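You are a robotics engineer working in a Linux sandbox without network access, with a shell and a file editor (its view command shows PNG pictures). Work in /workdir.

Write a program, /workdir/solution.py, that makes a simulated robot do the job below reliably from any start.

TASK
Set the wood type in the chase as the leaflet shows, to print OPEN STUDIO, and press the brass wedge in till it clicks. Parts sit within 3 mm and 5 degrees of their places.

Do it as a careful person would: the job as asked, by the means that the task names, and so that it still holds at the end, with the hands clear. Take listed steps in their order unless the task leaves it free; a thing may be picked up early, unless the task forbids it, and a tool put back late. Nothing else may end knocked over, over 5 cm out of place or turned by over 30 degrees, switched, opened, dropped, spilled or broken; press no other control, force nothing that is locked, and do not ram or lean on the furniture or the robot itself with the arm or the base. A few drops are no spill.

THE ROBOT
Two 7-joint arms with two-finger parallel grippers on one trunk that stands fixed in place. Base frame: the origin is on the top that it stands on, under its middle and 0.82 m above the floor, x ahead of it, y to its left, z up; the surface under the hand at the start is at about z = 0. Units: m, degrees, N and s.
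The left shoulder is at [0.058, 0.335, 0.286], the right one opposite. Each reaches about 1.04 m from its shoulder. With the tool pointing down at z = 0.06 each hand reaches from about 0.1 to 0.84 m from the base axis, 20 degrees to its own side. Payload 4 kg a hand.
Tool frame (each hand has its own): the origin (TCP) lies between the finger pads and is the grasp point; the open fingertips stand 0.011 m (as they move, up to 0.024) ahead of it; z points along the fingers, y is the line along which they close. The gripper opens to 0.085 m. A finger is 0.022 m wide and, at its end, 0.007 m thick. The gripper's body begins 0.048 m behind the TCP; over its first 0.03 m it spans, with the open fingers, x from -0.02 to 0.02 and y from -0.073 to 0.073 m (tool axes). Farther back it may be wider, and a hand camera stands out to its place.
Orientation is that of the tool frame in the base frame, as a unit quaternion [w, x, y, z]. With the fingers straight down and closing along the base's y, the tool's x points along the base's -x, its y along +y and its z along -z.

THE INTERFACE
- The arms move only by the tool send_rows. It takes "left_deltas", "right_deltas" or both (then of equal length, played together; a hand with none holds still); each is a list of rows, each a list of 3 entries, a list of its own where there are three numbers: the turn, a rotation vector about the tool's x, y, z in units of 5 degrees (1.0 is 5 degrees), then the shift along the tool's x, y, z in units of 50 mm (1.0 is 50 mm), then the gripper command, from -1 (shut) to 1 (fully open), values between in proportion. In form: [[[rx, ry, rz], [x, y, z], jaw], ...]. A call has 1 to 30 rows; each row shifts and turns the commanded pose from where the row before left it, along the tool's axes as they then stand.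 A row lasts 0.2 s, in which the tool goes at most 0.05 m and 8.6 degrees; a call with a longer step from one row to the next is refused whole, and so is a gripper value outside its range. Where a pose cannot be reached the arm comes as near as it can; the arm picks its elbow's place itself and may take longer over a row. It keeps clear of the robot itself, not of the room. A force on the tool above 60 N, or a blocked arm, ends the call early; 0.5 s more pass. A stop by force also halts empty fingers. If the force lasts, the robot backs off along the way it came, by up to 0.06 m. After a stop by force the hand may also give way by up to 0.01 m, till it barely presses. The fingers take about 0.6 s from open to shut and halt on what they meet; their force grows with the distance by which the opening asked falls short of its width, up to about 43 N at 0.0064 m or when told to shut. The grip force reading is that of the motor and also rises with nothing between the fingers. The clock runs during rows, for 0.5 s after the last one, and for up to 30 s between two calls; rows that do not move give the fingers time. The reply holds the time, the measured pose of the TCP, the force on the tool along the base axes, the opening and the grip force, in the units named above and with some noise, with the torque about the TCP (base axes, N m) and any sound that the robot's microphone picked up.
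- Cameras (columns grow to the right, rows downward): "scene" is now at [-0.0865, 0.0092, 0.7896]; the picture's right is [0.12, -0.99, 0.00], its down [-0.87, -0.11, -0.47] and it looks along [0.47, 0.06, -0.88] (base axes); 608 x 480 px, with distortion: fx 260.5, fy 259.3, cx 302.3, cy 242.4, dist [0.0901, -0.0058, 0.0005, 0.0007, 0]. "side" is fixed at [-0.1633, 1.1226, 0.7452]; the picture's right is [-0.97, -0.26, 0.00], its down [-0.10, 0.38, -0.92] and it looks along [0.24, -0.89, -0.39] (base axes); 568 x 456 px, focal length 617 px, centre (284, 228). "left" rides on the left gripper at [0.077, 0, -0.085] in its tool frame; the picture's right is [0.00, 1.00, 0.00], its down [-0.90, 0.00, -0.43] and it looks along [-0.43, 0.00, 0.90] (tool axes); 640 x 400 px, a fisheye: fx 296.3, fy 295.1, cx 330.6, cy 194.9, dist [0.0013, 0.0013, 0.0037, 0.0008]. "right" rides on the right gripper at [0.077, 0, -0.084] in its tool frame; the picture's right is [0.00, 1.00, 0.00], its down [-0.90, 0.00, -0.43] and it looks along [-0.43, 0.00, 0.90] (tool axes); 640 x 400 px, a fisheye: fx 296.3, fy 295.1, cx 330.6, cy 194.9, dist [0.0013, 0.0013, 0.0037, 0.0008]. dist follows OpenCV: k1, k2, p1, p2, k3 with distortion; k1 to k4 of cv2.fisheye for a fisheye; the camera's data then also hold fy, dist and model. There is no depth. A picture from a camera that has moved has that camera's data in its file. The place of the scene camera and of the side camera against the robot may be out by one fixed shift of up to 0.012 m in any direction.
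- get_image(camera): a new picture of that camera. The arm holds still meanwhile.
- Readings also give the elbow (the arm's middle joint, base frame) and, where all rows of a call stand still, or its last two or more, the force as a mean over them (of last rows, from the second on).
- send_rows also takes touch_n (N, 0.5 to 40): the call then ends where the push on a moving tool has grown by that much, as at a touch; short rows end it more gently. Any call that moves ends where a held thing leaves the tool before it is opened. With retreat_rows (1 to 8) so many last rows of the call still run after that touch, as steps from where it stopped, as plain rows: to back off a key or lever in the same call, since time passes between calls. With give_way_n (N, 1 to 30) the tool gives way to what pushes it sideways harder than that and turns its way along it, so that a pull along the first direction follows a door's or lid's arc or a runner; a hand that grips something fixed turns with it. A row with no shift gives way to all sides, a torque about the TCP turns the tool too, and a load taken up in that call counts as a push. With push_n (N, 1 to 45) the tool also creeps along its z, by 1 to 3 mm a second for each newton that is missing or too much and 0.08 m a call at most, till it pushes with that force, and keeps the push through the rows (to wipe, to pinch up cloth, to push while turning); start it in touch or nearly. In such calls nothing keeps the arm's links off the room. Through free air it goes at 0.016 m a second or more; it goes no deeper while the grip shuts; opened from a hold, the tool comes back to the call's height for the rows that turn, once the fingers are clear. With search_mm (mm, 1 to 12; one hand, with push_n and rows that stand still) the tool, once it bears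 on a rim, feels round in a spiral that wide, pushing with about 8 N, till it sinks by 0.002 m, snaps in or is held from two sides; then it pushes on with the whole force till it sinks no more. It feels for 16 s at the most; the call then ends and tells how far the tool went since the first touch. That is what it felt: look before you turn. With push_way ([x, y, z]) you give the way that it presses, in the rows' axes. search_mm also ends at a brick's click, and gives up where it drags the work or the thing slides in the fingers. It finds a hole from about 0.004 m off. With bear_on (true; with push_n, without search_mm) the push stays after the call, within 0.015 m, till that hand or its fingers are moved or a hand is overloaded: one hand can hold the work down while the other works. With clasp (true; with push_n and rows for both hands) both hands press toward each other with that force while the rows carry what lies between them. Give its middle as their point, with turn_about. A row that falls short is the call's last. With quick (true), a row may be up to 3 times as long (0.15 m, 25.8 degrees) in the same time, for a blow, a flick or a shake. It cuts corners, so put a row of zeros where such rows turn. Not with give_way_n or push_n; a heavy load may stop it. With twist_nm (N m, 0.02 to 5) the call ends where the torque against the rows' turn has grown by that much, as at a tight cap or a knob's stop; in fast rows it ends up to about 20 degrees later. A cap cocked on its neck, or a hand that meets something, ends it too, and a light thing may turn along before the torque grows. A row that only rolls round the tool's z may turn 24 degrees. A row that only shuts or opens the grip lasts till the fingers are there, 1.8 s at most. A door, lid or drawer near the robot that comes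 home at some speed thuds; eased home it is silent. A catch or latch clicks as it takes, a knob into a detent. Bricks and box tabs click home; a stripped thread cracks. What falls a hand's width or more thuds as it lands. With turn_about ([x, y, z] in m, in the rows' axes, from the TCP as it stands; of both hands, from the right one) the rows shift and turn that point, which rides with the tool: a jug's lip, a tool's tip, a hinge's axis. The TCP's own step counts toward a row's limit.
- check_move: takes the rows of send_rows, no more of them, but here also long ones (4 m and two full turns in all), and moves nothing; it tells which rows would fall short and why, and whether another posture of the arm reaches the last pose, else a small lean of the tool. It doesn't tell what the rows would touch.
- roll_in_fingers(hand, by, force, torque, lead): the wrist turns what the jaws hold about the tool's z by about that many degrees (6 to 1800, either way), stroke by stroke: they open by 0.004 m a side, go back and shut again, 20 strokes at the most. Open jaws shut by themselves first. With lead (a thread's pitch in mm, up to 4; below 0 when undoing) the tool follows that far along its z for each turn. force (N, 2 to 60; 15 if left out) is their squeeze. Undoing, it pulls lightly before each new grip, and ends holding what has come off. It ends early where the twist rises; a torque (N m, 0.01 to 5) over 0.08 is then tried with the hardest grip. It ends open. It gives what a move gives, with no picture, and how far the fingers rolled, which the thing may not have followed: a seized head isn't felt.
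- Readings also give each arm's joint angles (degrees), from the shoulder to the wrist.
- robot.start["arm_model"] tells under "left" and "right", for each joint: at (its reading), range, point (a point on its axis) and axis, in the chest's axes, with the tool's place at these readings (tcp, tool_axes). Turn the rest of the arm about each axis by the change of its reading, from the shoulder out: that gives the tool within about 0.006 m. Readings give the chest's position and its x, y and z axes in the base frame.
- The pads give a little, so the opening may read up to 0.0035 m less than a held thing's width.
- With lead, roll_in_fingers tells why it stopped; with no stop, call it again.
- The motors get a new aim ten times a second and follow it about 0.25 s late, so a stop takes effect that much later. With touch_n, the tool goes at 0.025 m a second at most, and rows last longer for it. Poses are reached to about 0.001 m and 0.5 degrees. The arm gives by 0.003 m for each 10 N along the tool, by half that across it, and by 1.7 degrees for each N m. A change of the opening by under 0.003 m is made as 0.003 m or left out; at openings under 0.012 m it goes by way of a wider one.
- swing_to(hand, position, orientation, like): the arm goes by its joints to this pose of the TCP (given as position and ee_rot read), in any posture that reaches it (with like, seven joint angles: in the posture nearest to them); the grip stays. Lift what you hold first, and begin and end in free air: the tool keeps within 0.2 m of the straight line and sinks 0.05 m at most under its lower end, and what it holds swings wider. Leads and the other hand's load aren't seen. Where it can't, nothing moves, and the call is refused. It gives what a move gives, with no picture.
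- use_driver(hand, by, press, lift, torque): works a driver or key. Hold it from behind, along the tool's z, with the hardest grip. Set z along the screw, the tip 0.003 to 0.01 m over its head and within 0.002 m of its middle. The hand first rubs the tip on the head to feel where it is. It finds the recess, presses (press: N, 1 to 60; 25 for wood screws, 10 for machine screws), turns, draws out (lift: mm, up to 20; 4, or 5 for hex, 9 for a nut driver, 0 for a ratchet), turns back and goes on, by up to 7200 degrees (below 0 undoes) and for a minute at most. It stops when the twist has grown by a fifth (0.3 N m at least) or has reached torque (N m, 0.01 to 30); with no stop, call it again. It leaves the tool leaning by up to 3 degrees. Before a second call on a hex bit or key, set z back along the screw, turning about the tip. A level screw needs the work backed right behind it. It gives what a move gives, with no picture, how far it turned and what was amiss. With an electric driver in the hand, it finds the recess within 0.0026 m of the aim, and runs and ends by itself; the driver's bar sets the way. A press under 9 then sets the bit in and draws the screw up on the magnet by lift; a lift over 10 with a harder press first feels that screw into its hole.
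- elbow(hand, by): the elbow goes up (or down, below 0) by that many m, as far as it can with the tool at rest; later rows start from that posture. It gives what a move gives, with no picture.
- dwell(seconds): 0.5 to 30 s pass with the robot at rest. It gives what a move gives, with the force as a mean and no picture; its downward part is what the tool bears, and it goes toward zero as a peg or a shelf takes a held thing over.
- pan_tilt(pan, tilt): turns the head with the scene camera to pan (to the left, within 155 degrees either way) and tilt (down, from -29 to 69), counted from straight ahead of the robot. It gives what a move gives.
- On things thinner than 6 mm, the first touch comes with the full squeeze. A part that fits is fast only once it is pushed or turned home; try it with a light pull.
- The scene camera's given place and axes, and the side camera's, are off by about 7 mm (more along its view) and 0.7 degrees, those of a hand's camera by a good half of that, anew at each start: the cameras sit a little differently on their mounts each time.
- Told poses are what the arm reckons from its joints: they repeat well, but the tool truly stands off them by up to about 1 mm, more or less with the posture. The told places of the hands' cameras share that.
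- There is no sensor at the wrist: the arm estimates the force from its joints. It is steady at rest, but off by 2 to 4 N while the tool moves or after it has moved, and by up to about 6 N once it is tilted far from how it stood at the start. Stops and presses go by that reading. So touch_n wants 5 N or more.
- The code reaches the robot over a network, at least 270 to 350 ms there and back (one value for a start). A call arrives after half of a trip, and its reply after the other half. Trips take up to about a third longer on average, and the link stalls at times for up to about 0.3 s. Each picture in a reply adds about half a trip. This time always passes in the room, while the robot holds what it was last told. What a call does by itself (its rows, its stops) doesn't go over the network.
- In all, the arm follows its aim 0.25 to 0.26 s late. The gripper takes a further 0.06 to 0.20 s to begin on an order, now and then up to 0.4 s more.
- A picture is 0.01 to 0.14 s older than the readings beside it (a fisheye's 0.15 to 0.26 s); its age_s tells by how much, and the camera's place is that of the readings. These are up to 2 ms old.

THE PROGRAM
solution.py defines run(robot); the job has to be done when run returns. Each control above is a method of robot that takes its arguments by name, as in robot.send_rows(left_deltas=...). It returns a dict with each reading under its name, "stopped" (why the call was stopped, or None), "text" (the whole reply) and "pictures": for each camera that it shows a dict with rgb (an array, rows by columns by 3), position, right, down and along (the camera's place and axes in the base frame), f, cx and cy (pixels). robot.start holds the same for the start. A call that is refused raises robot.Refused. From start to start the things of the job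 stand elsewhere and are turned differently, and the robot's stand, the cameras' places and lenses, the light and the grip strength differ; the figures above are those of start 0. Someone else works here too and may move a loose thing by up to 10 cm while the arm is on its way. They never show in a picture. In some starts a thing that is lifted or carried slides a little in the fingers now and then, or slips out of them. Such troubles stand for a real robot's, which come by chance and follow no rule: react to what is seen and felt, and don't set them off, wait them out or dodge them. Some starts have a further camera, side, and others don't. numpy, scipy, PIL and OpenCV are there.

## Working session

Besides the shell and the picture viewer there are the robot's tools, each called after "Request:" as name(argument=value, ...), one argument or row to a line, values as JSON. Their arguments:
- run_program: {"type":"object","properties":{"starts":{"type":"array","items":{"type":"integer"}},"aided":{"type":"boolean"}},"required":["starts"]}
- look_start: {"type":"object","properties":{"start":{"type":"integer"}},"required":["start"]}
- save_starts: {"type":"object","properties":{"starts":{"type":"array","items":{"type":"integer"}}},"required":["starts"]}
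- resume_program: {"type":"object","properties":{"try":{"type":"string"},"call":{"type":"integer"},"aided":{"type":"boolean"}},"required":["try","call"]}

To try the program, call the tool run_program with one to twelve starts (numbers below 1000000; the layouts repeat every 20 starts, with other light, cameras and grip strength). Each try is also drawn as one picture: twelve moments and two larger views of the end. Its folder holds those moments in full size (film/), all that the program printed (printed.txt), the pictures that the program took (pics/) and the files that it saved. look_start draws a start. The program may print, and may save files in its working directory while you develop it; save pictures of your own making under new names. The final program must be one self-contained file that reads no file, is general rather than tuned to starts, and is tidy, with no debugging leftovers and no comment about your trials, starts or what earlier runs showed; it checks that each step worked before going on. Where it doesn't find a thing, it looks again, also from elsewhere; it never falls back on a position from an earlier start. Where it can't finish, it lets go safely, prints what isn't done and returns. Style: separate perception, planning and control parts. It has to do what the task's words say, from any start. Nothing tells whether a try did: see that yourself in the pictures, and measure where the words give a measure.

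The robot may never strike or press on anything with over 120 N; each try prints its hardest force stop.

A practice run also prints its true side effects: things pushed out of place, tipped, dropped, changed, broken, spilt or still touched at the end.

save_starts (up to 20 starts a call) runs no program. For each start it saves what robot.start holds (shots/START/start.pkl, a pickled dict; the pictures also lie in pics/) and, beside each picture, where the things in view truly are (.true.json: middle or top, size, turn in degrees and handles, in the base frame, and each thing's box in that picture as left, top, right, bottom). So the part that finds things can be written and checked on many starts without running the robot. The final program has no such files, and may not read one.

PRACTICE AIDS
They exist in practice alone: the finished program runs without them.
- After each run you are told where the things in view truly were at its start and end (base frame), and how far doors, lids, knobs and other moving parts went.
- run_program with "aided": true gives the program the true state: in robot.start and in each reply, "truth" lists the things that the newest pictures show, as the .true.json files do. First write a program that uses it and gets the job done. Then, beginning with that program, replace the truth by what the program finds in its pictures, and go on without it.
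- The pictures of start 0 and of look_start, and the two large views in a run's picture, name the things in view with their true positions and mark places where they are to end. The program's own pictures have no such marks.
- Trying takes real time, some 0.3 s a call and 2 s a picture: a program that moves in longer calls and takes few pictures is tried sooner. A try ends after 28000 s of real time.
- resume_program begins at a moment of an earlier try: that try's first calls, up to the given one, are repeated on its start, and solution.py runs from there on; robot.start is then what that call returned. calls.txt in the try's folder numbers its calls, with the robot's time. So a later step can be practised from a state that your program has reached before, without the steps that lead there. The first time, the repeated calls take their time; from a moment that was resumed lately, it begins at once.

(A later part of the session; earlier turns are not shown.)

```bash
cd /workdir/dev && cat p4_fallen.py p6_arm.py
```

```text
# ======================================================================================
# Perception: a part that has fallen and may lie any way up
# ======================================================================================

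BOX_EDGES = np.array([(a, b) for a, b in itertools.combinations(range(8), 2)
                      if np.abs(CORNERS[a] - CORNERS[b]).sum() == 1])
HALF_TURNS = [np.eye(4), turn(z=np.pi), turn(x=np.pi), turn(y=np.pi)]


class EdgeMap:
    """The edges in a picture that no known thing explains, laid onto a level plane, by direction."""
    CELL, SIDE, DIRECTIONS = 0.7 * MM, 0.36, 12

    def __init__(self, view, centre, known):
        self.eye = view.eye
        points = grid(self.SIDE, self.SIDE, self.CELL) + [centre[0], centre[1], BOARD_TOP + 15 * MM]
        self.corner = points[0, 0]
        picture = cv2.GaussianBlur(np.log(view.colours(view.project(points)) + 4), (0, 0), 1)
        down, right = np.gradient(picture, axis=(0, 1))
        change = np.stack([np.linalg.norm(down * np.cos(angle) - right * np.sin(angle), axis=2)
                           for angle in np.arange(self.DIRECTIONS) * np.pi / self.DIRECTIONS])
        change = np.maximum(change - 1.5 * np.roll(change, self.DIRECTIONS // 2, axis=0), 0)
        self.strength = (change / (change + 0.04) * (1 - self.explained(view, known, change.shape))).astype(np.float32)
        self.strength[:, ~view.sees(points.reshape(-1, 3)).reshape(points.shape[:2])] = 0.2
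        self.spread = self.strength

    def cells(self, points):
        """Where on the plane points are seen, as column and row."""
        sight = points - self.eye
        on_plane = self.eye[:2] + sight[..., :2] * (self.corner[2] - self.eye[2]) / sight[..., 2:]
        return ((on_plane - self.corner[:2]) / self.CELL).astype(np.float32)

    def index(self, cells, along):
        """The entries for edges that run through the cells in the given directions."""
        direction = np.rint(np.arctan2(along[..., 1], along[..., 0]) / np.pi * self.DIRECTIONS).astype(int)
        column, row = np.moveaxis(np.clip(cells + 0.5, 0, self.SIDE / self.CELL - 1).astype(int), -1, 0)
        return direction % self.DIRECTIONS, row, column

    def explained(self, view, known, size):
        marks = np.zeros(size, np.float32)
        for body in known:
            points = transform(body.pose, body.shape.points)
            shows = cast(view.eye, unit(points - view.eye), known)[0] > np.linalg.norm(points - view.eye, axis=1) - MM
            points, tangents = points[shows], body.shape.tangents[shows] @ body.pose[:3, :3].T
            marks[self.index(self.cells(points), self.cells(points + tangents * MM) - self.cells(points))] = 0.8
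        return maximum_filter(marks, 5, mode="wrap")

    def soften(self, tolerance):
        """Let edges count that are off by about the tolerance."""
        cells = tolerance / self.CELL
        self.spread = gaussian_filter(maximum_filter(self.strength, (1, 1 + 2 * int(cells), 1 + 2 * int(cells))),
                                      (0, 0.7 * cells, 0.7 * cells))

    def agreement(self, size, centres, axes):
        """The mean strength along the visible edges of many boxes of one size."""
        corners = self.cells(centres[:, None] + (CORNERS * size) @ axes.transpose(0, 2, 1))
        start, along = corners[:, BOX_EDGES[:, 0]], corners[:, BOX_EDGES[:, 1]] - corners[:, BOX_EDGES[:, 0]]
        eye = ((self.eye - centres)[:, None] @ axes) / size
        weight = (eye * CORNERS[BOX_EDGES].sum(axis=1) > 0.5).any(axis=2) * np.linalg.norm(along, axis=2)
        shares = np.linspace(0.1, 0.9, 4 if size.max() < 0.05 else 9, dtype=np.float32)[:, None, None, None]
        strength = self.spread[self.index(start + shares * along, along)].mean(axis=0)
        return (strength * weight).sum(axis=1) / weight.sum(axis=1)


def resting_boxes(world, size, centre, radius, count, random):
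    """Random boxes with one axis level, half of them lying flat, each let down onto what is there."""
    roll = np.where(random.random(count) < 0.4, random.integers(2, size=count) / 2, random.random(count)) * np.pi
    axes = Rotation.from_euler("xz", np.c_[roll, random.random(count) * np.pi]).as_matrix()
    order = (np.arange(3) + random.integers(3, size=(count, 1))) % 3
    axes = np.take_along_axis(axes, order[:, None], axis=2).astype(np.float32)
    places = random.uniform(-radius, radius, (count, 2))

    side = 2 * radius + np.linalg.norm(size) + 4 * MM
    ground = grid(side, side, MM) + [centre[0], centre[1], 0]
    above = np.array([centre[0], centre[1], 20.0])
    rays = unit(ground.reshape(-1, 3) - above)
    heights = above[2] + cast(above, rays, world.bodies())[0] * rays[:, 2]
    heights = np.maximum(heights, BOARD_TOP * world.on_board(ground.reshape(-1, 3))).reshape(ground.shape[:2])
    heights = minimum_filter(heights, 7)
    lowest = np.full(count, -np.inf)
    for point in itertools.product(np.linspace(-0.5, 0.5, 5), repeat=3):
        if np.abs(point).max() == 0.5:
            offset = axes @ (point * size).astype(np.float32)
            column, row = np.rint((places + offset[:, :2]) / MM).astype(int).T + len(heights) // 2
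            lowest = np.maximum(lowest, heights[row, column] - offset[:, 2])
    return np.c_[places + centre[:2], lowest + MM], axes


def find_box(world, views, size, centre, radius):
    """The pose of a box of a given size that lies anyhow round a place, or None.

    Many resting boxes are tried against the edges in all views; the best are shaken till they fit.
    """
    random = np.random.default_rng(0)
    maps = [EdgeMap(view, centre, world.bodies()) for view in views]
    turning_radii = np.sqrt(size @ size - size ** 2) / 2

    def agreement(centres, axes):
        batches = [slice(first, first + 5000) for first in range(0, len(centres), 5000)]
        return np.concatenate([np.mean([edges.agreement(size, centres[batch], axes[batch]) for edges in maps], axis=0)
                               for batch in batches])

    centres, axes = resting_boxes(world, size, centre, radius, int(5e4 + 4e7 * radius ** 2), random)
    for kept, tolerance, shakes in ((4000, 2.2 * MM, 14), (600, 1.4 * MM, 40), (60, 0.6 * MM, 150)):
        for edges in maps:
            edges.soften(tolerance)
        scores = agreement(centres, axes)
        best = np.argsort(-scores)[:kept]
        centres, axes, scores = centres[best], axes[best], scores[best]
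        for _ in range(shakes):
            steps = random.normal(size=(kept, 6)) * tolerance * random.random((kept, 1))
            moved, turned = centres + steps[:, :3], axes @ Rotation.from_rotvec(steps[:, 3:] / turning_radii).as_matrix()
            trial = agreement(moved, turned)
            better = trial > scores
            centres[better], axes[better], scores[better] = moved[better], turned[better], trial[better]
    best = np.argmax(scores)
    DEBUG("box", len(views), np.round(centres[best] * 1e3, 1), np.round(scores[best], 2))
    return pose(centres[best], Rotation.from_matrix(axes[best]).as_matrix()) if scores[best] > 0.48 else None


def find_fallen(world, views, shape, centre, radius):
    """A part of a shape that the model lacks, however it lies; None if the views show none.

    Upright letters that turn up on the way are taken into the model.
    """
    for _ in range(4):
        box = find_box(world, views, shape.size, centre, radius)
        if box is None:
            return None
        ways_up = [Body(shape, box @ flip @ shift(z=-shape.size[2] / 2), fallen=True) for flip in HALF_TURNS]
        ways_up.sort(key=lambda body: tilt(body.pose))
        standing = recognise(world, views, ways_up[0])
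        if standing is None:
            DEBUG("relief", [(round(tilt(b.pose) / DEG), round(sum(relief_shows(v, b, world.bodies()) for v in views))) for b in ways_up])
            return max(ways_up, key=lambda body: sum(relief_shows(view, body, world.bodies()) for view in views))
        if standing.shape is shape:
            return standing
    return None


def recognise(world, views, body):
    """The upright part that stands where a body seems to lie flat on the floor, or None."""
    floor = world.floor(body.middle)
    if tilt(body.pose) < 15 * DEG and abs(body.pose[2, 3] - floor) < 4 * MM:
        for view in views:
            guess = Body(body.shape, level(body.pose, floor))
            for part in world.scan(view, family(body.shape), body.middle, 8 * MM, [guess]):
                return part
    return None


def relief_shows(view, body, others):
    """Above 0 as far as a picture shows the body's relief where it would be, below as far as it doesn't."""
    points = (grid(0.07, 0.07, MM) + body.middle).reshape(-1, 3)
    rays = unit(points - view.eye)
    depth, material = cast(view.eye, rays, [body])
    free = (depth <= cast(view.eye, rays, [*others, *view.screens])[0]) & view.covers(view.project(points))
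    height = transform(inverse(body.pose), view.eye + rays * np.minimum(depth, 1)[:, None])[:, 2] - body.shape.size[2]
    relief = free & np.isfinite(depth) & (height > 0.1 * MM)
    ground = free & (material == body.shape.ground)
    face = ground & (np.abs(height) < 0.1 * MM) & np.isfinite(depth)
    if not (relief.any() and ground.any()):
        return 0.0
    contrast = key_contrast(view, body.shape, points[None])[0]
    contrast -= np.median(contrast[face if face.sum() > 15 else ground])
    return np.clip(contrast[relief] - 0.3, -0.3, 0.3).sum()


# ======================================================================================
# Control: the arms
# ======================================================================================

class Setback(Exception):
    """A step didn't come out as planned; the job looks again and has another try."""


class GiveUp(Exception):
    """The job can't be finished."""


class Arm:
    """One arm: its moves in the base frame, its gripper and its camera."""

    def __init__(self, robot, hand):
        self.robot, self.hand, self.reading = robot, hand, robot.start
        model, chest = robot.start["arm_model"][hand], np.array(robot.start["chest position"])
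        self.reach, self.linkage = Reach(model, chest), Linkage(model, chest, self.tool)
        self.aim = self.tool
        self.asked_opening = self.opening
        self.tool_in_camera = inverse(View(robot.start["pictures"][hand]).told) @ self.tool
        self.mount = np.eye(4)
        self.sounds = []

    @property
    def tool(self):
        w, x, y, z = self.reading[f"{self.hand}_ee_rot"]
        return pose(self.reading[f"{self.hand}_position"], Rotation.from_quat([x, y, z, w]).as_matrix())

    @property
    def opening(self):
        return self.reading[f"{self.hand}_grip_width"]

    @property
    def angles(self):
        return np.array(self.reading[f"{self.hand}_joint angles"]) * DEG

    def holds(self, width):
        return width - 5 * MM < self.opening < width + 1.5 * MM

    def look(self):
        picture = self.robot.get_image(camera=self.hand)["pictures"][self.hand]
        return View(picture, self.mount, View(picture).told @ self.tool_in_camera, self.opening)

    def rows(self, poses, opening):
        jaw = float(np.clip(2 * opening / FULLY_OPEN - 1, -1, 1))
        steps = [step_between(a, b) for a, b in zip([self.aim, *poses], poses)]
        return {f"{self.hand}_deltas": [[(step[3:] / (5 * DEG)).tolist(), (step[:3] / (50 * MM)).tolist(), jaw]
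                                        for step in steps]}

    def can_follow(self, waypoints, opening):
        """Whether the robot finds the whole way within reach and clear of itself."""
        kept, last = [], self.aim
        for tool in waypoints:
            step = step_between(last, tool)
            if np.linalg.norm(step[:3]) > MM or np.linalg.norm(step[3:]) > DEG:
                kept.append(tool)
                last = tool
        if not kept:
            return True
        kept = [kept[index] for index in np.unique(np.linspace(len(kept) - 1, 0, 30).round().astype(int))]
        try:
            reply = self.robot.check_move(**self.rows(kept, opening))
        except self.robot.Refused:
            return False
        DEBUG("check", self.hand, reply["text"])
        return "every row is in reach" in reply["text"]

    def move(self, waypoints, step=45 * MM, opening=None, rest=0, **options):
        """Go through the waypoints, then rest for some rows; gives why the arm stopped early, or None."""
        if opening is not None:
            self.asked_opening = opening
        poses = []
        for tool in waypoints:
            last = poses[-1] if poses else self.aim
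            if np.abs(step_between(last, tool)).max() > 1e-5:
                poses += between(last, tool, step, 8.2 * DEG)
        poses += [poses[-1] if poses else self.aim] * (rest if poses else max(rest, 1))
        for first in range(0, len(poses), 30):
            chunk = poses[first:first + 30]
            self.reading = self.robot.send_rows(**self.rows(chunk, self.asked_opening), **options)
            self.sounds += [self.reading["heard"]] if self.reading.get("heard") else []
            DEBUG("move", self, chunk[-1], options)
            error = step_between(chunk[-1], self.tool)
            short = np.linalg.norm(error[:3]) > 5 * MM or np.linalg.norm(error[3:]) > 2 * DEG
            if self.reading["stopped"] or (short and not options):
                self.aim = self.tool
                return self.reading["stopped"] or "it fell short"
            self.aim = chunk[-1] @ nudge(error / 2 if rest and not options else np.zeros(6))
        return None

    def travel(self, goal, opening=None):
        """Go to a pose in free air and come to rest there."""
        way = self.reach.route(self.aim, goal)
        while way:
            count = self.mind_elbow(way) if self.hand == "left" else len(way)
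            stopped = self.move(way[:count], opening=opening, rest=int(count == len(way)))
            if stopped:
                raise Setback(f"the {self.hand} arm stopped on its way: {stopped}")
            way = way[count:]

    def mind_elbow(self, way):
        """Swing the elbow out again if the way asks for it; gives how many poses may then follow."""
        rise = self.linkage.swivel(self.angles)[1]
        if abs(rise) > 0.02 and self.linkage.steps_with_elbow_out(self.angles, way) < min(len(way), 4):
            self.reading = self.robot.elbow(hand=self.hand, by=float(rise))
            DEBUG("move", self, self.aim, f"elbow {rise:.3f}")
        return self.linkage.steps_with_elbow_out(self.angles, way)

    def swing(self, goal, posture):
        """Go to a pose by the joints, in a posture like the given one; tells whether that worked."""
        x, y, z, w = Rotation.from_matrix(goal[:3, :3]).as_quat()
        try:
            self.reading = self.robot.swing_to(hand=self.hand, position=goal[:3, 3].tolist(),
                                               orientation=[w, x, y, z], like=posture)
        except self.robot.Refused:
            return False
        DEBUG("move", self, goal, "swing")
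        self.aim = self.tool
        return not self.reading["stopped"]

    def feel(self, goal, step=4 * MM):
        """Go slowly and straight to a pose, or till something is touched; gives the way left."""
        self.move([goal], step=step, touch_n=7)
        return np.linalg.norm(goal[:3, 3] - self.tool[:3, 3])

    def press(self, force):
        """Press along the fingers with a force, for a moment."""
        self.move([], rest=8, push_n=force)
        self.aim = self.tool

    def rise(self, height=TRAVEL_HEIGHT, step=15 * MM):
        self.move([lifted(self.aim, height)], step=step)

    def set_opening(self, opening):
        self.move([], opening=opening)
```

```bash
cd /workdir/dev && cat p5_plan.py
```

```text
# ======================================================================================
# Planning: places in the chase, grasps, paths
# ======================================================================================

FINGERS_DOWN = turn(y=np.pi)
NATURAL_SPIN = {"right": 0.0, "left": np.pi}    # about a part's z: the camera toward the other arm
SIDE = {"right": -1, "left": 1}
# Postures as joint angles in degrees.  A lamp hangs over the left of the bench, so the left arm
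# folds up beside it first and then works with its elbow swung outward.
POSTURES = {"right": [[-40, 10, 0, 100, 0, 70, 130]],
            "left": [[-92, 12, -33, 117, 8, 53, 145], [-121, 47, -96, 116, 49, 77, 97]]}
PARKING = {"right": (0.3, -0.56, 0.25), "left": (0.2, 0.62, 0.2)}
ELBOW_OUT = np.array([60, 71, 84]) * DEG        # from upright: at least, at best and at most
TRAVEL_HEIGHT = 0.105       # of the tool's origin; what it holds then clears all the type
FALLEN_HEADROOM = 22 * MM   # a fallen part may stand so much taller
FULLY_OPEN = 85 * MM
STAND_OFF = 17 * MM         # room for a finger between a part and the line before it
WALL = WALL_TOP - BED
THICK_FINGER = 12.5 * MM


@dataclass
class Slot:
    """A place in the chase, on its bed; room is what stays free between it and the near wall."""
    shape: Shape
    x: float
    y: float
    room: float
    alone: bool
    last: bool
    part: Body = None
    done: bool = False

    def offset(self, bed_pose):
        """How far a part stands from here: to the right, ahead, up, and turned."""
        return step_between(shift(self.x, self.y), bed_pose)[[0, 1, 2, 5]]

    def in_line(self, x):
        """Whether an offset along the line is harmless: the next part closes up any gap."""
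        return (self.shape.size[0] - INSIDE[0]) / 2 - self.x - 3 * MM < x < 3 * MM

    def within_push(self, bed_pose):
        """Whether a push away from the robot would bring a part home."""
        x, y, z, yaw = self.offset(bed_pose)
        return (self.in_line(x) and -STAND_OFF - 12 * MM < y < 2.5 * MM and abs(z) < 3.5 * MM
                and abs(yaw) < 12 * DEG)

    def seats(self, bed_pose, tolerance):
        """Whether a part is home."""
        x, y, z, yaw = self.offset(bed_pose)
        return (self.in_line(x) and abs(y) < tolerance and abs(z) < 2.5 * MM
                and abs(yaw) * max(self.shape.size[:2]) / 2 < tolerance)


def lay_out():
    """The slots in the leaflet's order, each line tight against the right and the far wall."""
    slots, far = [], INSIDE[1] / 2
    for line in LINES:
        right = INSIDE[0] / 2
        for index, name in enumerate(line):
            width, depth = SHAPES[name].size[:2]
            alone = len(line) == 1
            slots.append(Slot(SHAPES[name], 0.0 if alone else right - width / 2, far - depth / 2,
                              far - depth + INSIDE[1] / 2, alone, index == len(line) - 1))
            right -= width
        far -= depth
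    return slots


@dataclass
class Grasp:
    """The tool's pose in a part's frame, the part's width between the fingers, and their opening."""
    tool: np.ndarray
    width: float
    clear_opening: float


def make_grasp(extent, spin, lean=0.0, tip=5 * MM, x=0.0, y=0.0, play=14 * MM):
    """A grasp on a box from above, leaning about the closing line, with the fingers' lowest point at tip."""
    width = extent[1] if abs(np.cos(spin)) > 0.5 else extent[0]
    pivot = max(extent[2] - 9 * MM, tip)
    beyond = (pivot - tip - FINGER_WIDTH / 2 * abs(np.sin(lean))) / np.cos(lean)
    tool = (shift(x, y, pivot) @ turn(z=spin) @ FINGERS_DOWN @ turn(y=lean)
            @ shift(z=beyond - fingertip(width)))
    return Grasp(tool, width, width + play)


def setting_grasp(slot, hand):
    """The upright grasp with which a hand can stand a part in the chase; the wedge is held by its tab."""
    if slot.shape is WEDGE:
        return make_grasp(np.array(TAB) * MM, -np.pi / 2, tip=WEDGE.size[2] + 1.5 * MM, y=-4 * MM)
    tip = 5 * MM if slot.room > STAND_OFF + 2 * THICK_FINGER else WALL + 0.8 * MM
    overhang = max(FINGER_WIDTH / 2 + 1.5 * MM - slot.shape.size[0] / 2, 0)
    return make_grasp(slot.shape.extent, NATURAL_SPIN[hand], tip=tip, x=-overhang)


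def setting_path(slot, neighbour_edge):
    """Poses of a part on the bed: above its place, then the steps that stand it there.

    It comes down clear of the part before it and is slid up to that; the last one of a line
    is slid above the wall, which closes up the line, and is then let down into the gap.
    """
    y = slot.y - (slot.room / 2 + 0.3 * MM if slot.shape is WEDGE else STAND_OFF)
    if slot.alone:
        return [shift(0, y, 32 * MM), shift(0, y, WALL + 4 * MM), shift(0, y, -0.4 * MM)]
    start = min(slot.x, neighbour_edge - slot.shape.size[0] / 2) - 5 * MM
    if slot.last or start - slot.shape.size[0] / 2 < -INSIDE[0] / 2 + 2 * MM:
        height = WALL + 2.5 * MM
        return [shift(start, y, 32 * MM), shift(start, y, height), shift(slot.x, y, height),
                shift(slot.x - MM, y, height), shift(slot.x - MM, y, -0.4 * MM)]
    return [shift(start, y, 32 * MM), shift(start, y, 1.5 * MM), shift(slot.x + MM, y, 1.5 * MM),
            shift(slot.x + 0.5 * MM, y, -0.4 * MM)]


PUSH_OPENING = 80 * MM


def pushing_pose(slot, hand, x, y):
    """The tool on the bed with the tip of its near finger's pad at x, y, the far finger held high."""
    height = 7 * MM if slot.room > STAND_OFF + 2 * THICK_FINGER else WALL + 3 * MM
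    pitch = np.arcsin((28 * MM - height) / PUSH_OPENING)
    return (shift(x, y, height) @ turn(x=pitch) @ shift(0, PUSH_OPENING / 2, fingertip(PUSH_OPENING))
            @ turn(z=NATURAL_SPIN[hand]) @ FINGERS_DOWN)


def upright(hand, x, y, z, spin=0.0):
    """The tool pointing down at a place; unspun, it closes toward the robot."""
    return shift(x, y, z) @ turn(z=NATURAL_SPIN[hand] + spin - np.pi / 2) @ FINGERS_DOWN


def lifted(tool, height=TRAVEL_HEIGHT):
    return shift(z=max(height - tool[2, 3], 0)) @ tool


def between(start, end, length, angle):
    """Poses on the straight way from start to end, in steps no longer than those given."""
    step = step_between(start, end)
    count = int(np.ceil(max(np.linalg.norm(step[:3]) / length, np.linalg.norm(step[3:]) / angle, 1e-9)))
    return [start @ nudge(step * (index + 1) / count) for index in range(count)]


class Reach:
    """Where an arm can put its wrist: in a shell round its shoulder."""

    def __init__(self, model, chest):
        joints = np.array(model["point"])
        upper, fore = np.linalg.norm(joints[3] - joints[1]), np.linalg.norm(joints[5] - joints[3])
        bend = model["range"][3][1] * DEG
        self.shoulder = joints[1] + chest
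        self.hand_length = np.linalg.norm(joints[5] - model["tcp"])
        self.nearest = np.sqrt(upper ** 2 + fore ** 2 + 2 * upper * fore * np.cos(bend)) + 10 * MM
        self.farthest = upper + fore - 15 * MM

    def wrist(self, tool):
        return transform(tool, [0, 0, -self.hand_length]) - self.shoulder

    def allows(self, *tools):
        return all(self.nearest < np.linalg.norm(self.wrist(tool)) < self.farthest for tool in tools)

    def skirt(self, tool):
        """The pose, moved forward if its wrist would come too near the shoulder."""
        x, y, z = self.wrist(tool)
        least = np.sqrt(max((self.nearest + 10 * MM) ** 2 - y * y - z * z, 0))
        return shift(x=max(least - x, 0) if least > 0 else 0) @ tool

    def route(self, start, goal):
        """A way up to the travelling height, across and down to the goal."""
        up, over = lifted(start), lifted(goal)
        across = [self.skirt(tool) for tool in between(up, over, 36 * MM, 8 * DEG)[:-1]]
        return between(start, up, 36 * MM, 8 * DEG) + across + [over] + between(over, goal, 36 * MM, 8 * DEG)


class Linkage:
    """The joints of an arm, for foreseeing where its elbow goes while the tool follows a way."""

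    def __init__(self, model, chest, tool):
        self.points, self.axes = np.array(model["point"]) + chest, np.array(model["axis"])
        self.angles, self.tool = np.array(model["at"]) * DEG, tool

    def forward(self, angles):
        """The tool's pose, and a point and the axis of each joint."""
        link, points, axes = np.eye(4), [], []
        for point, axis, change in zip(self.points, self.axes, angles - self.angles):
            points.append(transform(link, point))
            axes.append(link[:3, :3] @ axis)
            link = link @ shift(*point) @ turn(*axis * change) @ shift(*-point)
        return link @ self.tool, np.array(points), np.array(axes)

    def follow(self, angles, goal):
        """The joint angles after the least motion that takes the tool to a pose nearby."""
        for _ in range(3):
            tool, points, axes = self.forward(angles)
            error = step_between(tool, goal).reshape(2, 3) @ tool[:3, :3].T
            slopes = np.hstack([np.cross(axes, tool[:3, 3] - points), axes])
            angles = angles + slopes @ np.linalg.solve(slopes.T @ slopes + 1e-5 * np.eye(6), error.ravel())
        return angles

    def swivel(self, angles):
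        """How far the elbow is swung to the left from upright, and the rise that takes it to its best."""
        shoulder, elbow, wrist = self.forward(angles)[1][1::2]
        axis = unit(wrist - shoulder)
        up = unit([0, 0, 1] - axis * axis[2])
        high, out = (elbow - shoulder) @ up, (elbow - shoulder) @ np.cross(up, axis)
        return np.arctan2(out, high), (np.hypot(out, high) * np.cos(ELBOW_OUT[1]) - high) * up[2]

    def steps_with_elbow_out(self, angles, way):
        """How many poses of a way can be followed before the elbow has to be swung out again."""
        for count, tool in enumerate(way):
            angles = self.follow(angles, tool)
            if not ELBOW_OUT[0] < self.swivel(angles)[0] < ELBOW_OUT[2]:
                return max(count, 1)
        return len(way)


# ======================================================================================
# Planning: bringing a part to a better place, and standing a fallen one up
# ======================================================================================

ROLLING_LEAN = -38 * DEG        # taken so, a part is rolled a quarter turn by leaning the other way
FINGER_SECTIONS = np.array([(8, 0), (12.5, 12), (20, 24), (32, 36)]) * MM   # thickness, way back from the tip


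def obstacles(world, part):
    """Footprint and top of the board, the chase and all parts but the given one."""
    board = np.c_[rectangle(*BOARD_SIZE), np.zeros(4)]
    solids = [transform(world.board, board)] + [transform(world.chase.pose, solid.corners) for solid in CHASE.solids]
    solids += [other.corners() for other in world.parts if other is not part]
    return [(hull(corners), corners[:, 2].max()) for corners in solids]


def finger_boxes(part_pose, grasp):
    """The corners of boxes that enclose the open fingers."""
    thickness, back = np.tile(FINGER_SECTIONS, (2, 1)).T
    side = np.repeat([-1, 1], len(FINGER_SECTIONS))
    middles = np.c_[0 * side, side * (grasp.clear_opening + thickness) / 2, fingertip(grasp.width) - back - 5 * MM]
    sizes = np.c_[0 * side + FINGER_WIDTH + 3 * MM, thickness + 2 * MM, 0 * side + 10 * MM]
    return transform(part_pose @ grasp.tool, middles[:, None] + CORNERS * sizes[:, None])


def fingers_fit(things, part_pose, grasp):
    """Whether the open fingers find room beside a part at a pose, among the obstacles."""
    boxes = finger_boxes(part_pose, grasp)
    lowest, whole = boxes[..., 2].min(axis=1) - 0.3 * MM, hull(boxes.reshape(-1, 3))
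    return lowest.min() > 0 and not any(
        overlap(hull(box), outline) for outline, top in things if lowest.min() < top and overlap(whole, outline)
        for box in boxes[lowest < top])


def attitudes(shape):
    """The 24 poses in which a part lies square on the floor over the origin, the upright one first."""
    turns = sorted(Rotation.create_group("O").as_matrix().round(), key=lambda matrix: -matrix.trace())
    return [pose((0, 0, np.abs(matrix[2]) @ shape.extent / 2), matrix) @ shift(z=-shape.height / 2) for matrix in turns]


def disorder(shape, attitude):
    """0 for a part that stands ready to be set, 1 if it is turned, 2 on its side and 3 face down."""
    if attitude[2, 2] > 0.7:
        return 0 if attitude[0, 0] > 0.7 or (shape.symmetric and attitude[0, 0] < -0.7) else 1
    return 2 if attitude[2, 2] > -0.7 else 3


def grasp_lying(shape, attitude, spin, lean, tip=5 * MM, aside=0.0, play=14 * MM):
    """A grasp from above on a part that lies in an attitude, aside from its middle along the fingers' width."""
    extent = np.abs(attitude[:3, :3]) @ shape.extent
    grasp = make_grasp(extent, spin, lean, tip, aside * np.cos(spin), aside * np.sin(spin), play)
    grasp.tool = inverse(attitude) @ grasp.tool
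    return grasp


def moving_grasps(shape, attitude):
    """Grasps for a part that lies about in an attitude, each with a cost; a firm and roomy one costs least."""
    extent = np.abs(attitude[:3, :3]) @ shape.extent
    tips = {2.5 * MM if shape is WEDGE or extent[2] < 15 * MM else 4 * MM, WALL + 0.8 * MM, extent[2] - 9 * MM}
    leans = np.array([0, 10, -10, 20, -20, 30, -30, 38, -38]) * DEG
    pad = grid(FINGER_WIDTH - 2 * MM, 20 * MM, 2 * MM).reshape(-1, 3)[:, [0, 2, 1]]
    spins = [quarter * np.pi / 2 for quarter in range(4) if extent[1 - quarter % 2] < 60 * MM]
    for spin, lean, tip, aside, play in itertools.product(
            spins, leans, tips, np.arange(-12, 13, 4) * MM, (14 * MM, 5 * MM)):
        grasp = grasp_lying(shape, attitude, spin, lean, tip, aside, play)
        touch = transform(grasp.tool, pad + [0, 0, fingertip(grasp.width) - 11 * MM]) - [0, 0, shape.size[2] / 2]
        bite = (np.abs(touch) < shape.size / 2).all(axis=1).mean()
        if bite > 0.1:
            yield 40 * (1 - bite) + (abs(aside) - 3 * play) / MM, grasp


def awkwardness(hand, tool):
    """A cost for how far a hand leans and is spun; infinite where it or its camera would touch the bench."""
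    lean, roll = np.arcsin(np.clip(tool[2, :2], -1, 1)) / DEG
    if tool[2, 2] > 0 or lean < -41 or abs(roll) > 36 or abs(lean) + abs(roll) > 58:
        return np.inf
    spin = np.arccos(np.clip(-SIDE[hand] * tool[0, 1], -1, 1)) / DEG
    return 0.5 * abs(lean) + abs(roll) + 0.07 * spin


def free_places(world, things, shape, attitude):
    """Poses of a part in an attitude on the board with room round them; those near the chase first."""
    xs, ys = np.arange(130, 380, 15) * MM, np.linspace(-75, 75, 9) * MM
    for x, y in sorted(itertools.product([*xs, *-xs], ys), key=lambda at: abs(at[0]) + 0.2 * abs(at[1])):
        body = Body(shape, world.board @ shift(x, y) @ attitude)
        outline = body.outline(10 * MM)
        if world.on_board(body.corners(8 * MM)).all() and not any(
                top > BOARD_TOP + MM and overlap(outline, other) for other, top in things):
            yield body.pose


def relay_plans(world, part, reaches, can_set):
    """Ways to take a part to a better place, the best first, as (hand, grasp, new pose).

    reaches holds the Reach of each hand, the one at work first; can_set tells of an upright
    pose whether the part can be set from there.
    """
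    shape, things, lying = part.shape, obstacles(world, part), attitudes(part.shape)
    present = max(lying, key=lambda attitude: round((part.pose @ inverse(attitude))[2, 2], 3))
    worst = max(disorder(shape, present), 1)

    def workable(hand, part_pose, grasp):
        tool = part_pose @ grasp.tool
        wrist = transform(inverse(world.board), reaches[hand].wrist(tool) + reaches[hand].shoulder)
        return reaches[hand].allows(tool) and wrist[1] < BOARD_SIZE[1] / 2 and fingers_fit(things, part_pose, grasp)

    def leads_on(attitude, place):
        rank = disorder(shape, attitude)
        if rank == worst and np.linalg.norm((place - part.pose)[:2, 3]) < 0.06:
            return False
        if rank < 2:
            return rank == 1 or can_set(place if attitude[0, 0] > 0 else place @ turn(z=np.pi))
        return any(disorder(shape, turn(y=-SIDE[hand] * np.pi / 2) @ attitude) < rank
                   and workable(hand, place, grasp_lying(shape, attitude, NATURAL_SPIN[hand], ROLLING_LEAN))
                   for hand in reaches)

    @functools.cache
    def goals(index):
        return [place for place in free_places(world, things, shape, lying[index]) if leads_on(lying[index], place)]

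    options = []
    for (order, hand), (cost, grasp) in itertools.product(enumerate(reaches), moving_grasps(shape, present)):
        cost += 8 * order + awkwardness(hand, part.pose @ grasp.tool)
        for index, attitude in enumerate(lying):
            if np.isfinite(cost) and disorder(shape, attitude) <= worst:
                total = cost + 200 * disorder(shape, attitude) + awkwardness(hand, world.board @ attitude @ grasp.tool)
                options += [(total, hand, grasp, index)] if np.isfinite(total) else []
    offered = set()
    for _, hand, grasp, index in sorted(options, key=lambda option: option[0]):
        kind = hand, index, tuple(grasp.tool[:3, :3].round(2).ravel())
        if kind not in offered and fingers_fit([], lying[index], grasp) and workable(hand, part.pose, grasp):
            goal = next((goal for goal in goals(index) if workable(hand, goal, grasp)), None)
            if goal is not None:
                offered.add(kind)
                yield hand, grasp, goal
```

```bash
cd /workdir/dev && cat p7_job.py
```

```text
# ======================================================================================
# Control: the job
# ======================================================================================

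@dataclass
class Load:
    """A part in the fingers, with the grasp and the pose that it was taken from."""
    part: Body
    grasp: Grasp
    origin: np.ndarray


class Typesetter:
    TRIES = 24          # steps that may be spent on one slot

    def __init__(self, robot):
        self.robot = robot
        self.arms = {hand: Arm(robot, hand) for hand in ("right", "left")}
        self.world = World()
        self.slots = lay_out()
        self.active = None
        self.load = None
        self.clicked = False

    # ---- the arms' turns

    def withdraw(self, arm):
        """Bring an arm from wherever it starts to its parking place and its working posture."""
        (x, y, z), parking = arm.aim[:3, 3], PARKING[arm.hand]
        way = [(x - 0.02, y, max(z - 0.06, min(z, 0.28))), (0.3, y, parking[2]),
               (0.3, 0.56 * SIDE[arm.hand], parking[2]), parking]
        arm.move([pose(point, arm.aim[:3, :3]) for point in way], step=30 * MM, opening=FULLY_OPEN)
        if not all(arm.swing(upright(arm.hand, *parking), posture) for posture in POSTURES[arm.hand]):
            raise GiveUp(f"the {arm.hand} arm can't take up its working posture")

    def park(self):
        if self.active:
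            self.active.travel(upright(self.active.hand, *PARKING[self.active.hand]), FULLY_OPEN)
            self.active = None

    def take(self, hand):
        """Make one arm the working one, with the other out of its way."""
        if self.active is not self.arms[hand]:
            self.park()
        self.active = self.arms[hand]
        return self.active

    def hands(self):
        return sorted(self.arms, key=lambda hand: self.arms[hand] is not self.active)

    def feasible(self, hand, stops, opening):
        """Whether a hand can go to each of the poses in turn."""
        arm = self.arms[hand]
        if not arm.reach.allows(*stops, *map(lifted, stops)):
            return False
        self.take(hand)
        way = []
        for tool in stops:
            way += arm.reach.route(way[-1] if way else arm.aim, tool)
        return arm.can_follow(way, opening)

    # ---- looking

    def begin(self):
        for arm in self.arms.values():
            self.withdraw(arm)
        self.find_chase()
        self.calibrate("left")
        self.world.board = level(self.world.chase.pose, BOARD_TOP)
        self.survey(self.world.on_bed(shift(x=-0.255))[:3, 3], 0.15, [LETTERS])
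        self.calibrate("right")
        self.survey(self.world.on_bed(shift(x=0.23))[:3, 3], 0.12, KINDS[1:])

    def find_chase(self):
        """Find the chase roughly with the head's camera, turning the head if need be."""
        self.park()
        for aim in (None, (0, 62), (25, 62), (-25, 62)):
            if aim:
                self.robot.pan_tilt(pan=aim[0], tilt=aim[1])
            view = View(self.robot.get_image(camera="scene")["pictures"]["scene"])
            if self.world.find_chase(view, (0.3, 0.03), 0.33):
                return
        raise GiveUp("the chase is not to be seen")

    def calibrate(self, hand):
        """Learn how a hand's camera sits, and just where the chase is, from three sides."""
        for _ in range(3):
            arm, views = self.take(hand), []
            for spin, height in ((0, 0.17), (60 * DEG, 0.13), (-60 * DEG, 0.13)):
                tool = arm.reach.skirt(upright(hand, *self.world.chase.pose[:2, 3], height, spin) @ shift(x=-0.03))
                if self.feasible(hand, [tool], FULLY_OPEN):
                    arm.travel(tool, FULLY_OPEN)
                    views.append(arm.look())
            if len(views) > 1 and self.world.find_chase(views[0], self.world.chase.pose[:2, 3], 0.12):
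                mount, chase, support = fit_mount(views, self.world.chase, [])
                DEBUG("mount", hand, mount, chase, support)
                if support > 0.6:
                    arm.mount = mount
                    self.world.move_chase(chase.pose)
                    return
            self.find_chase()
        raise GiveUp("the chase can't be measured with the hand's camera")

    def look_down(self, centre, height, spin=0.0, aside=0.0):
        """A picture of a place from above, by whichever hand gets there."""
        for hand in self.hands():
            tool = self.arms[hand].reach.skirt(upright(hand, *centre[:2], height, spin) @ shift(0.015, aside))
            if self.feasible(hand, [tool], FULLY_OPEN):
                self.active.travel(tool, FULLY_OPEN)
                return self.active.look()
        return None

    def survey(self, centre, radius, kinds=KINDS, height=0.22, spin=0.0):
        """Search the board round a place; loose parts that are no longer there are forgotten."""
        view = self.look_down(centre, height, spin)
        if view is None:
            return
        if np.linalg.norm(centre[:2] - self.world.chase.pose[:2, 3]) < 0.15:
            self.follow_chase(view)
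        fixed = [slot.part for slot in self.slots if slot.done]
        for kind in kinds:
            known = [part for part in self.world.parts if part.shape in kind
                     and np.linalg.norm((part.middle - centre)[:2]) < radius and view.sees(part.middle[None])[0]]
            found = self.world.scan(view, kind, centre, radius, [Body(part.shape, part.pose) for part in known])
            for part in known:
                if part not in found and part not in fixed:
                    self.world.forget(part)

    def hunt(self, shape, place, near=False):
        """Search round a place for a part that may lie any way up, then from close by; tells whether it is found."""
        rounds = [(0.12, [(0.21, 65 * DEG), (0.23, 0), (0.21, -65 * DEG)])] if not near else []
        rounds += [(0.03, [(0.15, -80 * DEG, -0.08), (0.15, -45 * DEG), (0.15, 45 * DEG), (0.15, 80 * DEG, 0.08)])]
        for radius, stances in rounds:
            views = [view for view in (self.look_down(place, *stance) for stance in stances) if view]
            if len(views) < 2:
                return False
            self.world.refit(views[1], [part for part in self.world.parts if np.linalg.norm(part.middle - place) < 0.15])
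            part = find_fallen(self.world, views, shape, place, radius)
            if part is None or not part.fallen:
                return part is not None
            place = part.middle
        print(f"{shape.name} lies tilted by {tilt(part.pose) / DEG:.0f} degrees")
        self.world.parts.append(part)
        return True

    def follow_chase(self, view):
        """Bring the model of the chase up to date, searching for it if it has been moved."""
        if not self.world.track_chase(view):
            if not self.world.find_chase(view, self.world.chase.pose[:2, 3], 0.13):
                self.find_chase()
            self.world.track_chase(view)

    def confirm(self, view, part):
        """Refit a part to a near view; it is struck from the model if it isn't there."""
        guess = Body(part.shape, level(part.pose, part.pose[2, 3]))
        if part not in self.world.scan(view, family(part.shape), part.middle, 15 * MM, [guess]):
            self.world.forget(part)
            raise Setback(f"{part.shape.name} is not where it was")

    def inspect(self, arm, part):
        """Measure the chase, a part that has just come into it, and the others."""
        view = arm.look()
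        if not self.world.track_chase(view):
            raise Setback("the chase is not where it was")
        self.confirm(view, part)
        self.world.refit(view, [other for other in self.world.contents() if other is not part])
        DEBUG("inspect", part, self.world.in_chase(part.pose))

    def review(self):
        """Look at all that has been set; a slot whose part isn't in its place is no longer done."""
        unseen = [slot.part for slot in self.slots if slot.done]
        for x, height, spin in ((0, 0.14, 0), (0.03, 0.17, 40 * DEG), (-0.03, 0.17, -40 * DEG)):
            view = self.look_down(self.world.on_bed(shift(x))[:3, 3], height, spin) if unseen else None
            if view is not None:
                self.follow_chase(view)
                seen = self.world.refit(view, unseen)
                unseen = [part for part in unseen if part not in seen]
        for slot in self.slots:
            if slot.done and (slot.part in unseen or not slot.seats(self.world.in_chase(slot.part.pose), 2.3 * MM)):
                print(f"{slot.shape.name} is no longer in its place")
                slot.done = False
        for part in unseen:
            self.world.forget(part)

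    def choose(self, slot):
        """The part for a slot, a fallen or a near one first; the board is searched if the model has none."""
        places = [self.world.on_bed(shift(x))[:3, 3] for x in (0, -0.24, 0.24)]
        searches = [functools.partial(self.survey, place, 0.2, KINDS, height, spin)
                    for height, spin in ((0.22, 0), (0.19, 50 * DEG)) for place in places]
        searches += [functools.partial(self.hunt, slot.shape, self.world.on_bed(shift(x))[:3, 3])
                     for x in (0, -0.17, -0.32, 0.17, 0.32)]
        while True:
            used = [other.part for other in self.slots if other is not slot and other.done]
            spare = [part for part in self.world.parts if part.shape is slot.shape and part not in used]
            if spare:
                return max(spare, key=lambda part: (part.fallen, self.world.holds(part.middle), part is slot.part,
                                                    part.middle[0]))
            if not searches:
                raise GiveUp(f"{slot.shape.name} is not to be found")
            searches.pop(0)()

    # ---- moving parts

    def neighbour_edge(self, slot):
        """Where the line so far ends on its left, on the bed."""
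        before = [other.part for other in self.slots if other.done and other.y == slot.y and other.x > slot.x]
        return min([self.world.in_chase(part.pose)[0, 3] - part.shape.size[0] / 2 for part in before],
                   default=INSIDE[0] / 2)

    def setting_stops(self, slot, hand, part_pose):
        """The poses that a hand has to reach to set a part from where it stands."""
        grasp = setting_grasp(slot, hand)
        target = self.world.on_bed(setting_path(slot, self.neighbour_edge(slot))[-1])
        stops = [part_pose @ grasp.tool, target @ grasp.tool]
        if slot.shape is not WEDGE:
            near = slot.y - slot.shape.size[1] / 2 - STAND_OFF - 4 * MM
            stops.append(self.world.on_bed(pushing_pose(slot, hand, slot.x, near)))
        return stops

    def bring(self, part, slot):
        """Stand a part in the chase if a hand can do so from where it is, else move it to a better place."""
        things = obstacles(self.world, part)
        for hand in self.hands():
            grasp = setting_grasp(slot, hand)
            if (fingers_fit(things, part.pose, grasp)
                    and self.feasible(hand, self.setting_stops(slot, hand, part.pose), grasp.clear_opening)):
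                self.pick(part, grasp)
                return self.stand_in_chase(slot)
        return self.relay(part, slot)

    def relay(self, part, slot):
        """Move a part to a free place on the board, standing it up and turning it as far as may be."""
        things = obstacles(self.world, part)

        def can_set(place):
            return any(arm.reach.allows(*self.setting_stops(slot, hand, place))
                       and fingers_fit(things, place, setting_grasp(slot, hand)) for hand, arm in self.arms.items())

        plans = relay_plans(self.world, part, {hand: self.arms[hand].reach for hand in self.hands()}, can_set)
        for hand, grasp, goal in itertools.islice(plans, 40):
            DEBUG("plan", hand, awkwardness(hand, part.pose @ grasp.tool), np.round(np.arcsin((part.pose @ grasp.tool)[2, :2]) / DEG), np.round(np.arcsin((goal @ grasp.tool)[2, :2]) / DEG), round(tilt(goal) / DEG), np.round(goal[:3, 3] * 1e3))
            if self.feasible(hand, [part.pose @ grasp.tool, goal @ grasp.tool], grasp.clear_opening):
                print(f"moving {part.shape.name} to a better place")
                self.pick(part, grasp)
                return self.stand_on_board(goal)
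        raise GiveUp(f"{part.shape.name} can't be taken up as it lies")

    def pick(self, part, grasp):
        """Look at a part from just above, take it and lift it."""
        arm, origin, extra = self.active, part.pose, FALLEN_HEADROOM * part.fallen
        arm.travel(lifted(origin @ grasp.tool, TRAVEL_HEIGHT + extra), max(grasp.clear_opening, 64 * MM))
        if not part.fallen:
            self.confirm(arm.look(), part)
            change = step_between(origin, part.pose)
            if np.linalg.norm(change[:2]) > 8 * MM or abs(change[5]) > 8 * DEG:
                raise Setback(f"{part.shape.name} has been moved")
            origin = level(part.pose, part.pose[2, 3])
        tool = origin @ grasp.tool
        arm.move([shift(z=26 * MM + extra) @ tool], step=15 * MM, opening=grasp.clear_opening, rest=1)
        if arm.feel(tool, 5 * MM) > 4 * MM:
            raise Setback(f"the fingers met something beside {part.shape.name}")
        arm.set_opening(0.0)
        self.world.forget(part)
        if not arm.holds(grasp.width):
            arm.set_opening(grasp.clear_opening)
            raise Setback(f"the fingers missed {part.shape.name}")
        self.load = Load(part, grasp, origin)
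        arm.rise(max(TRAVEL_HEIGHT, arm.aim[2, 3] + extra) + extra)
        self.check_hold()

    def check_hold(self):
        if not self.active.holds(self.load.grasp.width):
            raise Setback(f"{self.load.part.shape.name} slipped in the fingers")

    def look_at_load(self):
        """Measure how the part sits in the fingers; gives the view."""
        self.check_hold()
        view, part, grasp = self.active.look(), self.load.part, self.load.grasp
        grasp.tool = fit_held(view, part.shape, grasp.tool)
        part.pose = view.tool @ inverse(grasp.tool)
        return view

    def lower_to(self, place):
        """Let the part that is held down onto a place; tells whether it got there."""
        goal = place @ self.load.grasp.tool
        self.active.move([shift(z=26 * MM + FALLEN_HEADROOM * self.load.part.fallen) @ goal], step=15 * MM)
        return self.active.feel(shift(z=-0.5 * MM) @ goal, 5 * MM) < 9 * MM

    def release(self, opening):
        arm, part = self.active, self.load.part
        part.pose = arm.tool @ inverse(self.load.grasp.tool)
        arm.set_opening(opening)
        self.load = None
        if not part.fallen:
            self.world.register(part)
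        arm.rise(arm.aim[2, 3] + 22 * MM + FALLEN_HEADROOM * part.fallen, 8 * MM)

    def stand_on_board(self, place):
        """Put the part that is held down at a place; one that had fallen is looked at afresh."""
        arm, part, grasp = self.active, self.load.part, self.load.grasp
        arm.travel(lifted(place @ grasp.tool, arm.aim[2, 3]))
        if not part.fallen:
            self.look_at_load()
        arrived = self.lower_to(place)
        self.check_hold()
        if not arrived:
            raise Setback(f"{part.shape.name} met something on the board")
        self.release(grasp.clear_opening)
        if part.fallen and not self.hunt(part.shape, part.middle, near=True):
            raise Setback(f"{part.shape.name} is not where it was put")

    def stand_in_chase(self, slot):
        """Stand the part that is held just short of its place; the wedge is pressed home at once."""
        arm, part, grasp = self.active, self.load.part, self.load.grasp
        above, *steps = setting_path(slot, self.neighbour_edge(slot))
        arm.travel(lifted(self.world.on_bed(above) @ grasp.tool))
        if not self.world.track_chase(self.look_at_load(), [part]):
            raise Setback("the chase is not where it was")
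        arm.sounds.clear()
        arm.move([self.world.on_bed(above) @ grasp.tool], step=10 * MM, rest=1)
        for place in steps:
            tight = place is steps[-1] and (slot.alone or slot.last)
            if not any(self.ease_to(shift(x=aside * MM) @ place) for aside in ((0, 1.4, -1.4, 2.8, -2.8) if tight else (0,))):
                raise Setback(f"{part.shape.name} met something on its way into the chase")
        if slot.shape is WEDGE:
            self.press_till_click()
        self.release(grasp.width + (8 if slot.shape is WEDGE else 3) * MM)

    def ease_to(self, place):
        """Take the part that is held to a pose on the bed; if it is stopped short, it comes back."""
        arm, before = self.active, self.active.aim
        goal = self.world.on_bed(place) @ self.load.grasp.tool
        if before[2, 3] > goal[2, 3] + 5 * MM and np.linalg.norm((goal - before)[:2, 3]) > MM:
            arm.move([lifted(goal, before[2, 3])], step=4 * MM, rest=1)
        way_left = arm.feel(goal)
        self.check_hold()
        if way_left < (6 * MM if self.load.part.shape is WEDGE else 4 * MM):
            return True
        arm.move([before], step=5 * MM)
        return False

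    def press_till_click(self):
        for force in (26, 35, 44, None):
            self.clicked = any(word in sound for sound in self.active.sounds for word in ("click", "snap"))
            if self.clicked or force is None:
                return
            self.active.press(force)

    def push_home(self, part, slot):
        """Push a part that stands in the chase up to the line before it, looking before and after."""
        def behind(hand, gap):
            x, y = self.world.in_chase(part.pose)[:2, 3]
            x = min(x, x + (slot.shape.size[0] - FINGER_WIDTH) / 2 - 1.5 * MM)
            return self.world.on_bed(pushing_pose(slot, hand, x, y - slot.shape.size[1] / 2 - gap))

        hand = next((hand for hand in self.hands() if self.arms[hand].reach.allows(behind(hand, 4 * MM))), None)
        if hand is None:
            raise GiveUp(f"no hand can push {part.shape.name} home")
        arm = self.take(hand)
        arm.travel(lifted(behind(hand, 4 * MM), 0.095), PUSH_OPENING)
        self.inspect(arm, part)
        place = self.world.in_chase(part.pose)
        if not slot.within_push(place) or slot.seats(place, 1.0 * MM):
            return
        start = behind(hand, 3 * MM + abs(np.sin(heading(place))) * FINGER_WIDTH / 2)
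        end = behind(hand, place[1, 3] - slot.y - 0.4 * MM)
        arm.move([shift(z=20 * MM) @ start], step=15 * MM)
        if arm.feel(start, 5 * MM) > 4 * MM:
            raise Setback(f"the finger met something behind {part.shape.name}")
        arm.feel(end, 3 * MM)
        part.pose = self.world.on_bed(shift(place[0, 3], slot.y))
        back = shift(*unit(start[:3, 3] - end[:3, 3]) * 3 * MM) @ arm.aim
        arm.move([back, lifted(back, 0.095)], step=12 * MM, rest=1)
        self.inspect(arm, part)

    # ---- the order of work

    def advance(self, slot):
        """Do the next thing that a slot needs."""
        slot.part = part = self.choose(slot)
        place = self.world.in_chase(part.pose)
        if part.fallen:
            self.relay(part, slot)
        elif slot.shape is WEDGE:
            if self.clicked:
                slot.done = True
                return self.review()
            self.review()
            if all(other.done for other in self.slots[:-1]):
                self.bring(part, slot)
        elif slot.seats(place, 1.0 * MM):
            slot.done = True
            print(f"{slot.shape.name} is set")
        elif slot.within_push(place):
            self.push_home(part, slot)
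        else:
            self.bring(part, slot)

    def free_hand(self):
        """Lift the working hand clear and put back what it still holds; tells whether it had lost that."""
        arm, load = self.active, self.load
        arm.rise(TRAVEL_HEIGHT + FALLEN_HEADROOM)
        if load and arm.opening > 3 * MM:
            arm.travel(lifted(load.origin @ load.grasp.tool, arm.aim[2, 3]))
            self.lower_to(load.origin)
        lost = load is not None and arm.opening <= 3 * MM
        if load and not lost:
            self.release(load.grasp.clear_opening)
        self.load = None
        return lost

    def recover(self, slot):
        """Free the hand, look round the place where things went wrong, and account for the slot's part."""
        place = self.active.tool[:3, 3] if self.active else self.world.chase.pose[:3, 3]
        if self.active and self.free_hand():
            print(f"{slot.shape.name} has slipped out of the fingers")
            place = self.active.tool[:3, 3]
        elif not (slot.part and slot.part.fallen):
            self.survey(place, 0.14)
        self.world.parts = [part for part in self.world.parts if not part.fallen]
        needed = sum(other.shape is slot.shape for other in self.slots)
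        if sum(part.shape is slot.shape for part in self.world.parts) < needed and self.hunt(slot.shape, place):
            return
        if np.linalg.norm(place[:2] - self.world.chase.pose[:2, 3]) < 0.13:
            self.review()

    def work(self):
        self.begin()
        steps, troubled = {}, False
        while True:
            index, slot = next(((index, slot) for index, slot in enumerate(self.slots) if not slot.done), (0, None))
            if slot is None:
                return
            steps[index] = steps.get(index, 0) + 1
            if steps[index] > self.TRIES:
                raise GiveUp(f"{slot.shape.name} would not go into its place")
            try:
                if troubled:
                    self.recover(slot)
                    troubled = False
                else:
                    self.advance(slot)
            except Setback as setback:
                print(f"another try: {setback}")
                troubled = True

    def leave(self):
        """Put down whatever is held and take the hands away."""
        for _ in range(3):
            try:
                if self.load:
                    self.free_hand()
                return self.park()
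            except (Setback, self.robot.Refused) as reason:
                print(f"trouble in taking the hands away: {reason}")


def run(robot):
    job = Typesetter(robot)
    try:
        job.work()
        print("OPEN STUDIO is set and the wedge has clicked home")
    except (GiveUp, Setback, robot.Refused) as reason:
        missing = ", ".join(slot.shape.name for slot in job.slots if not slot.done)
        print(f"not done, because {reason}; still to be set: {missing}")
    job.leave()
```

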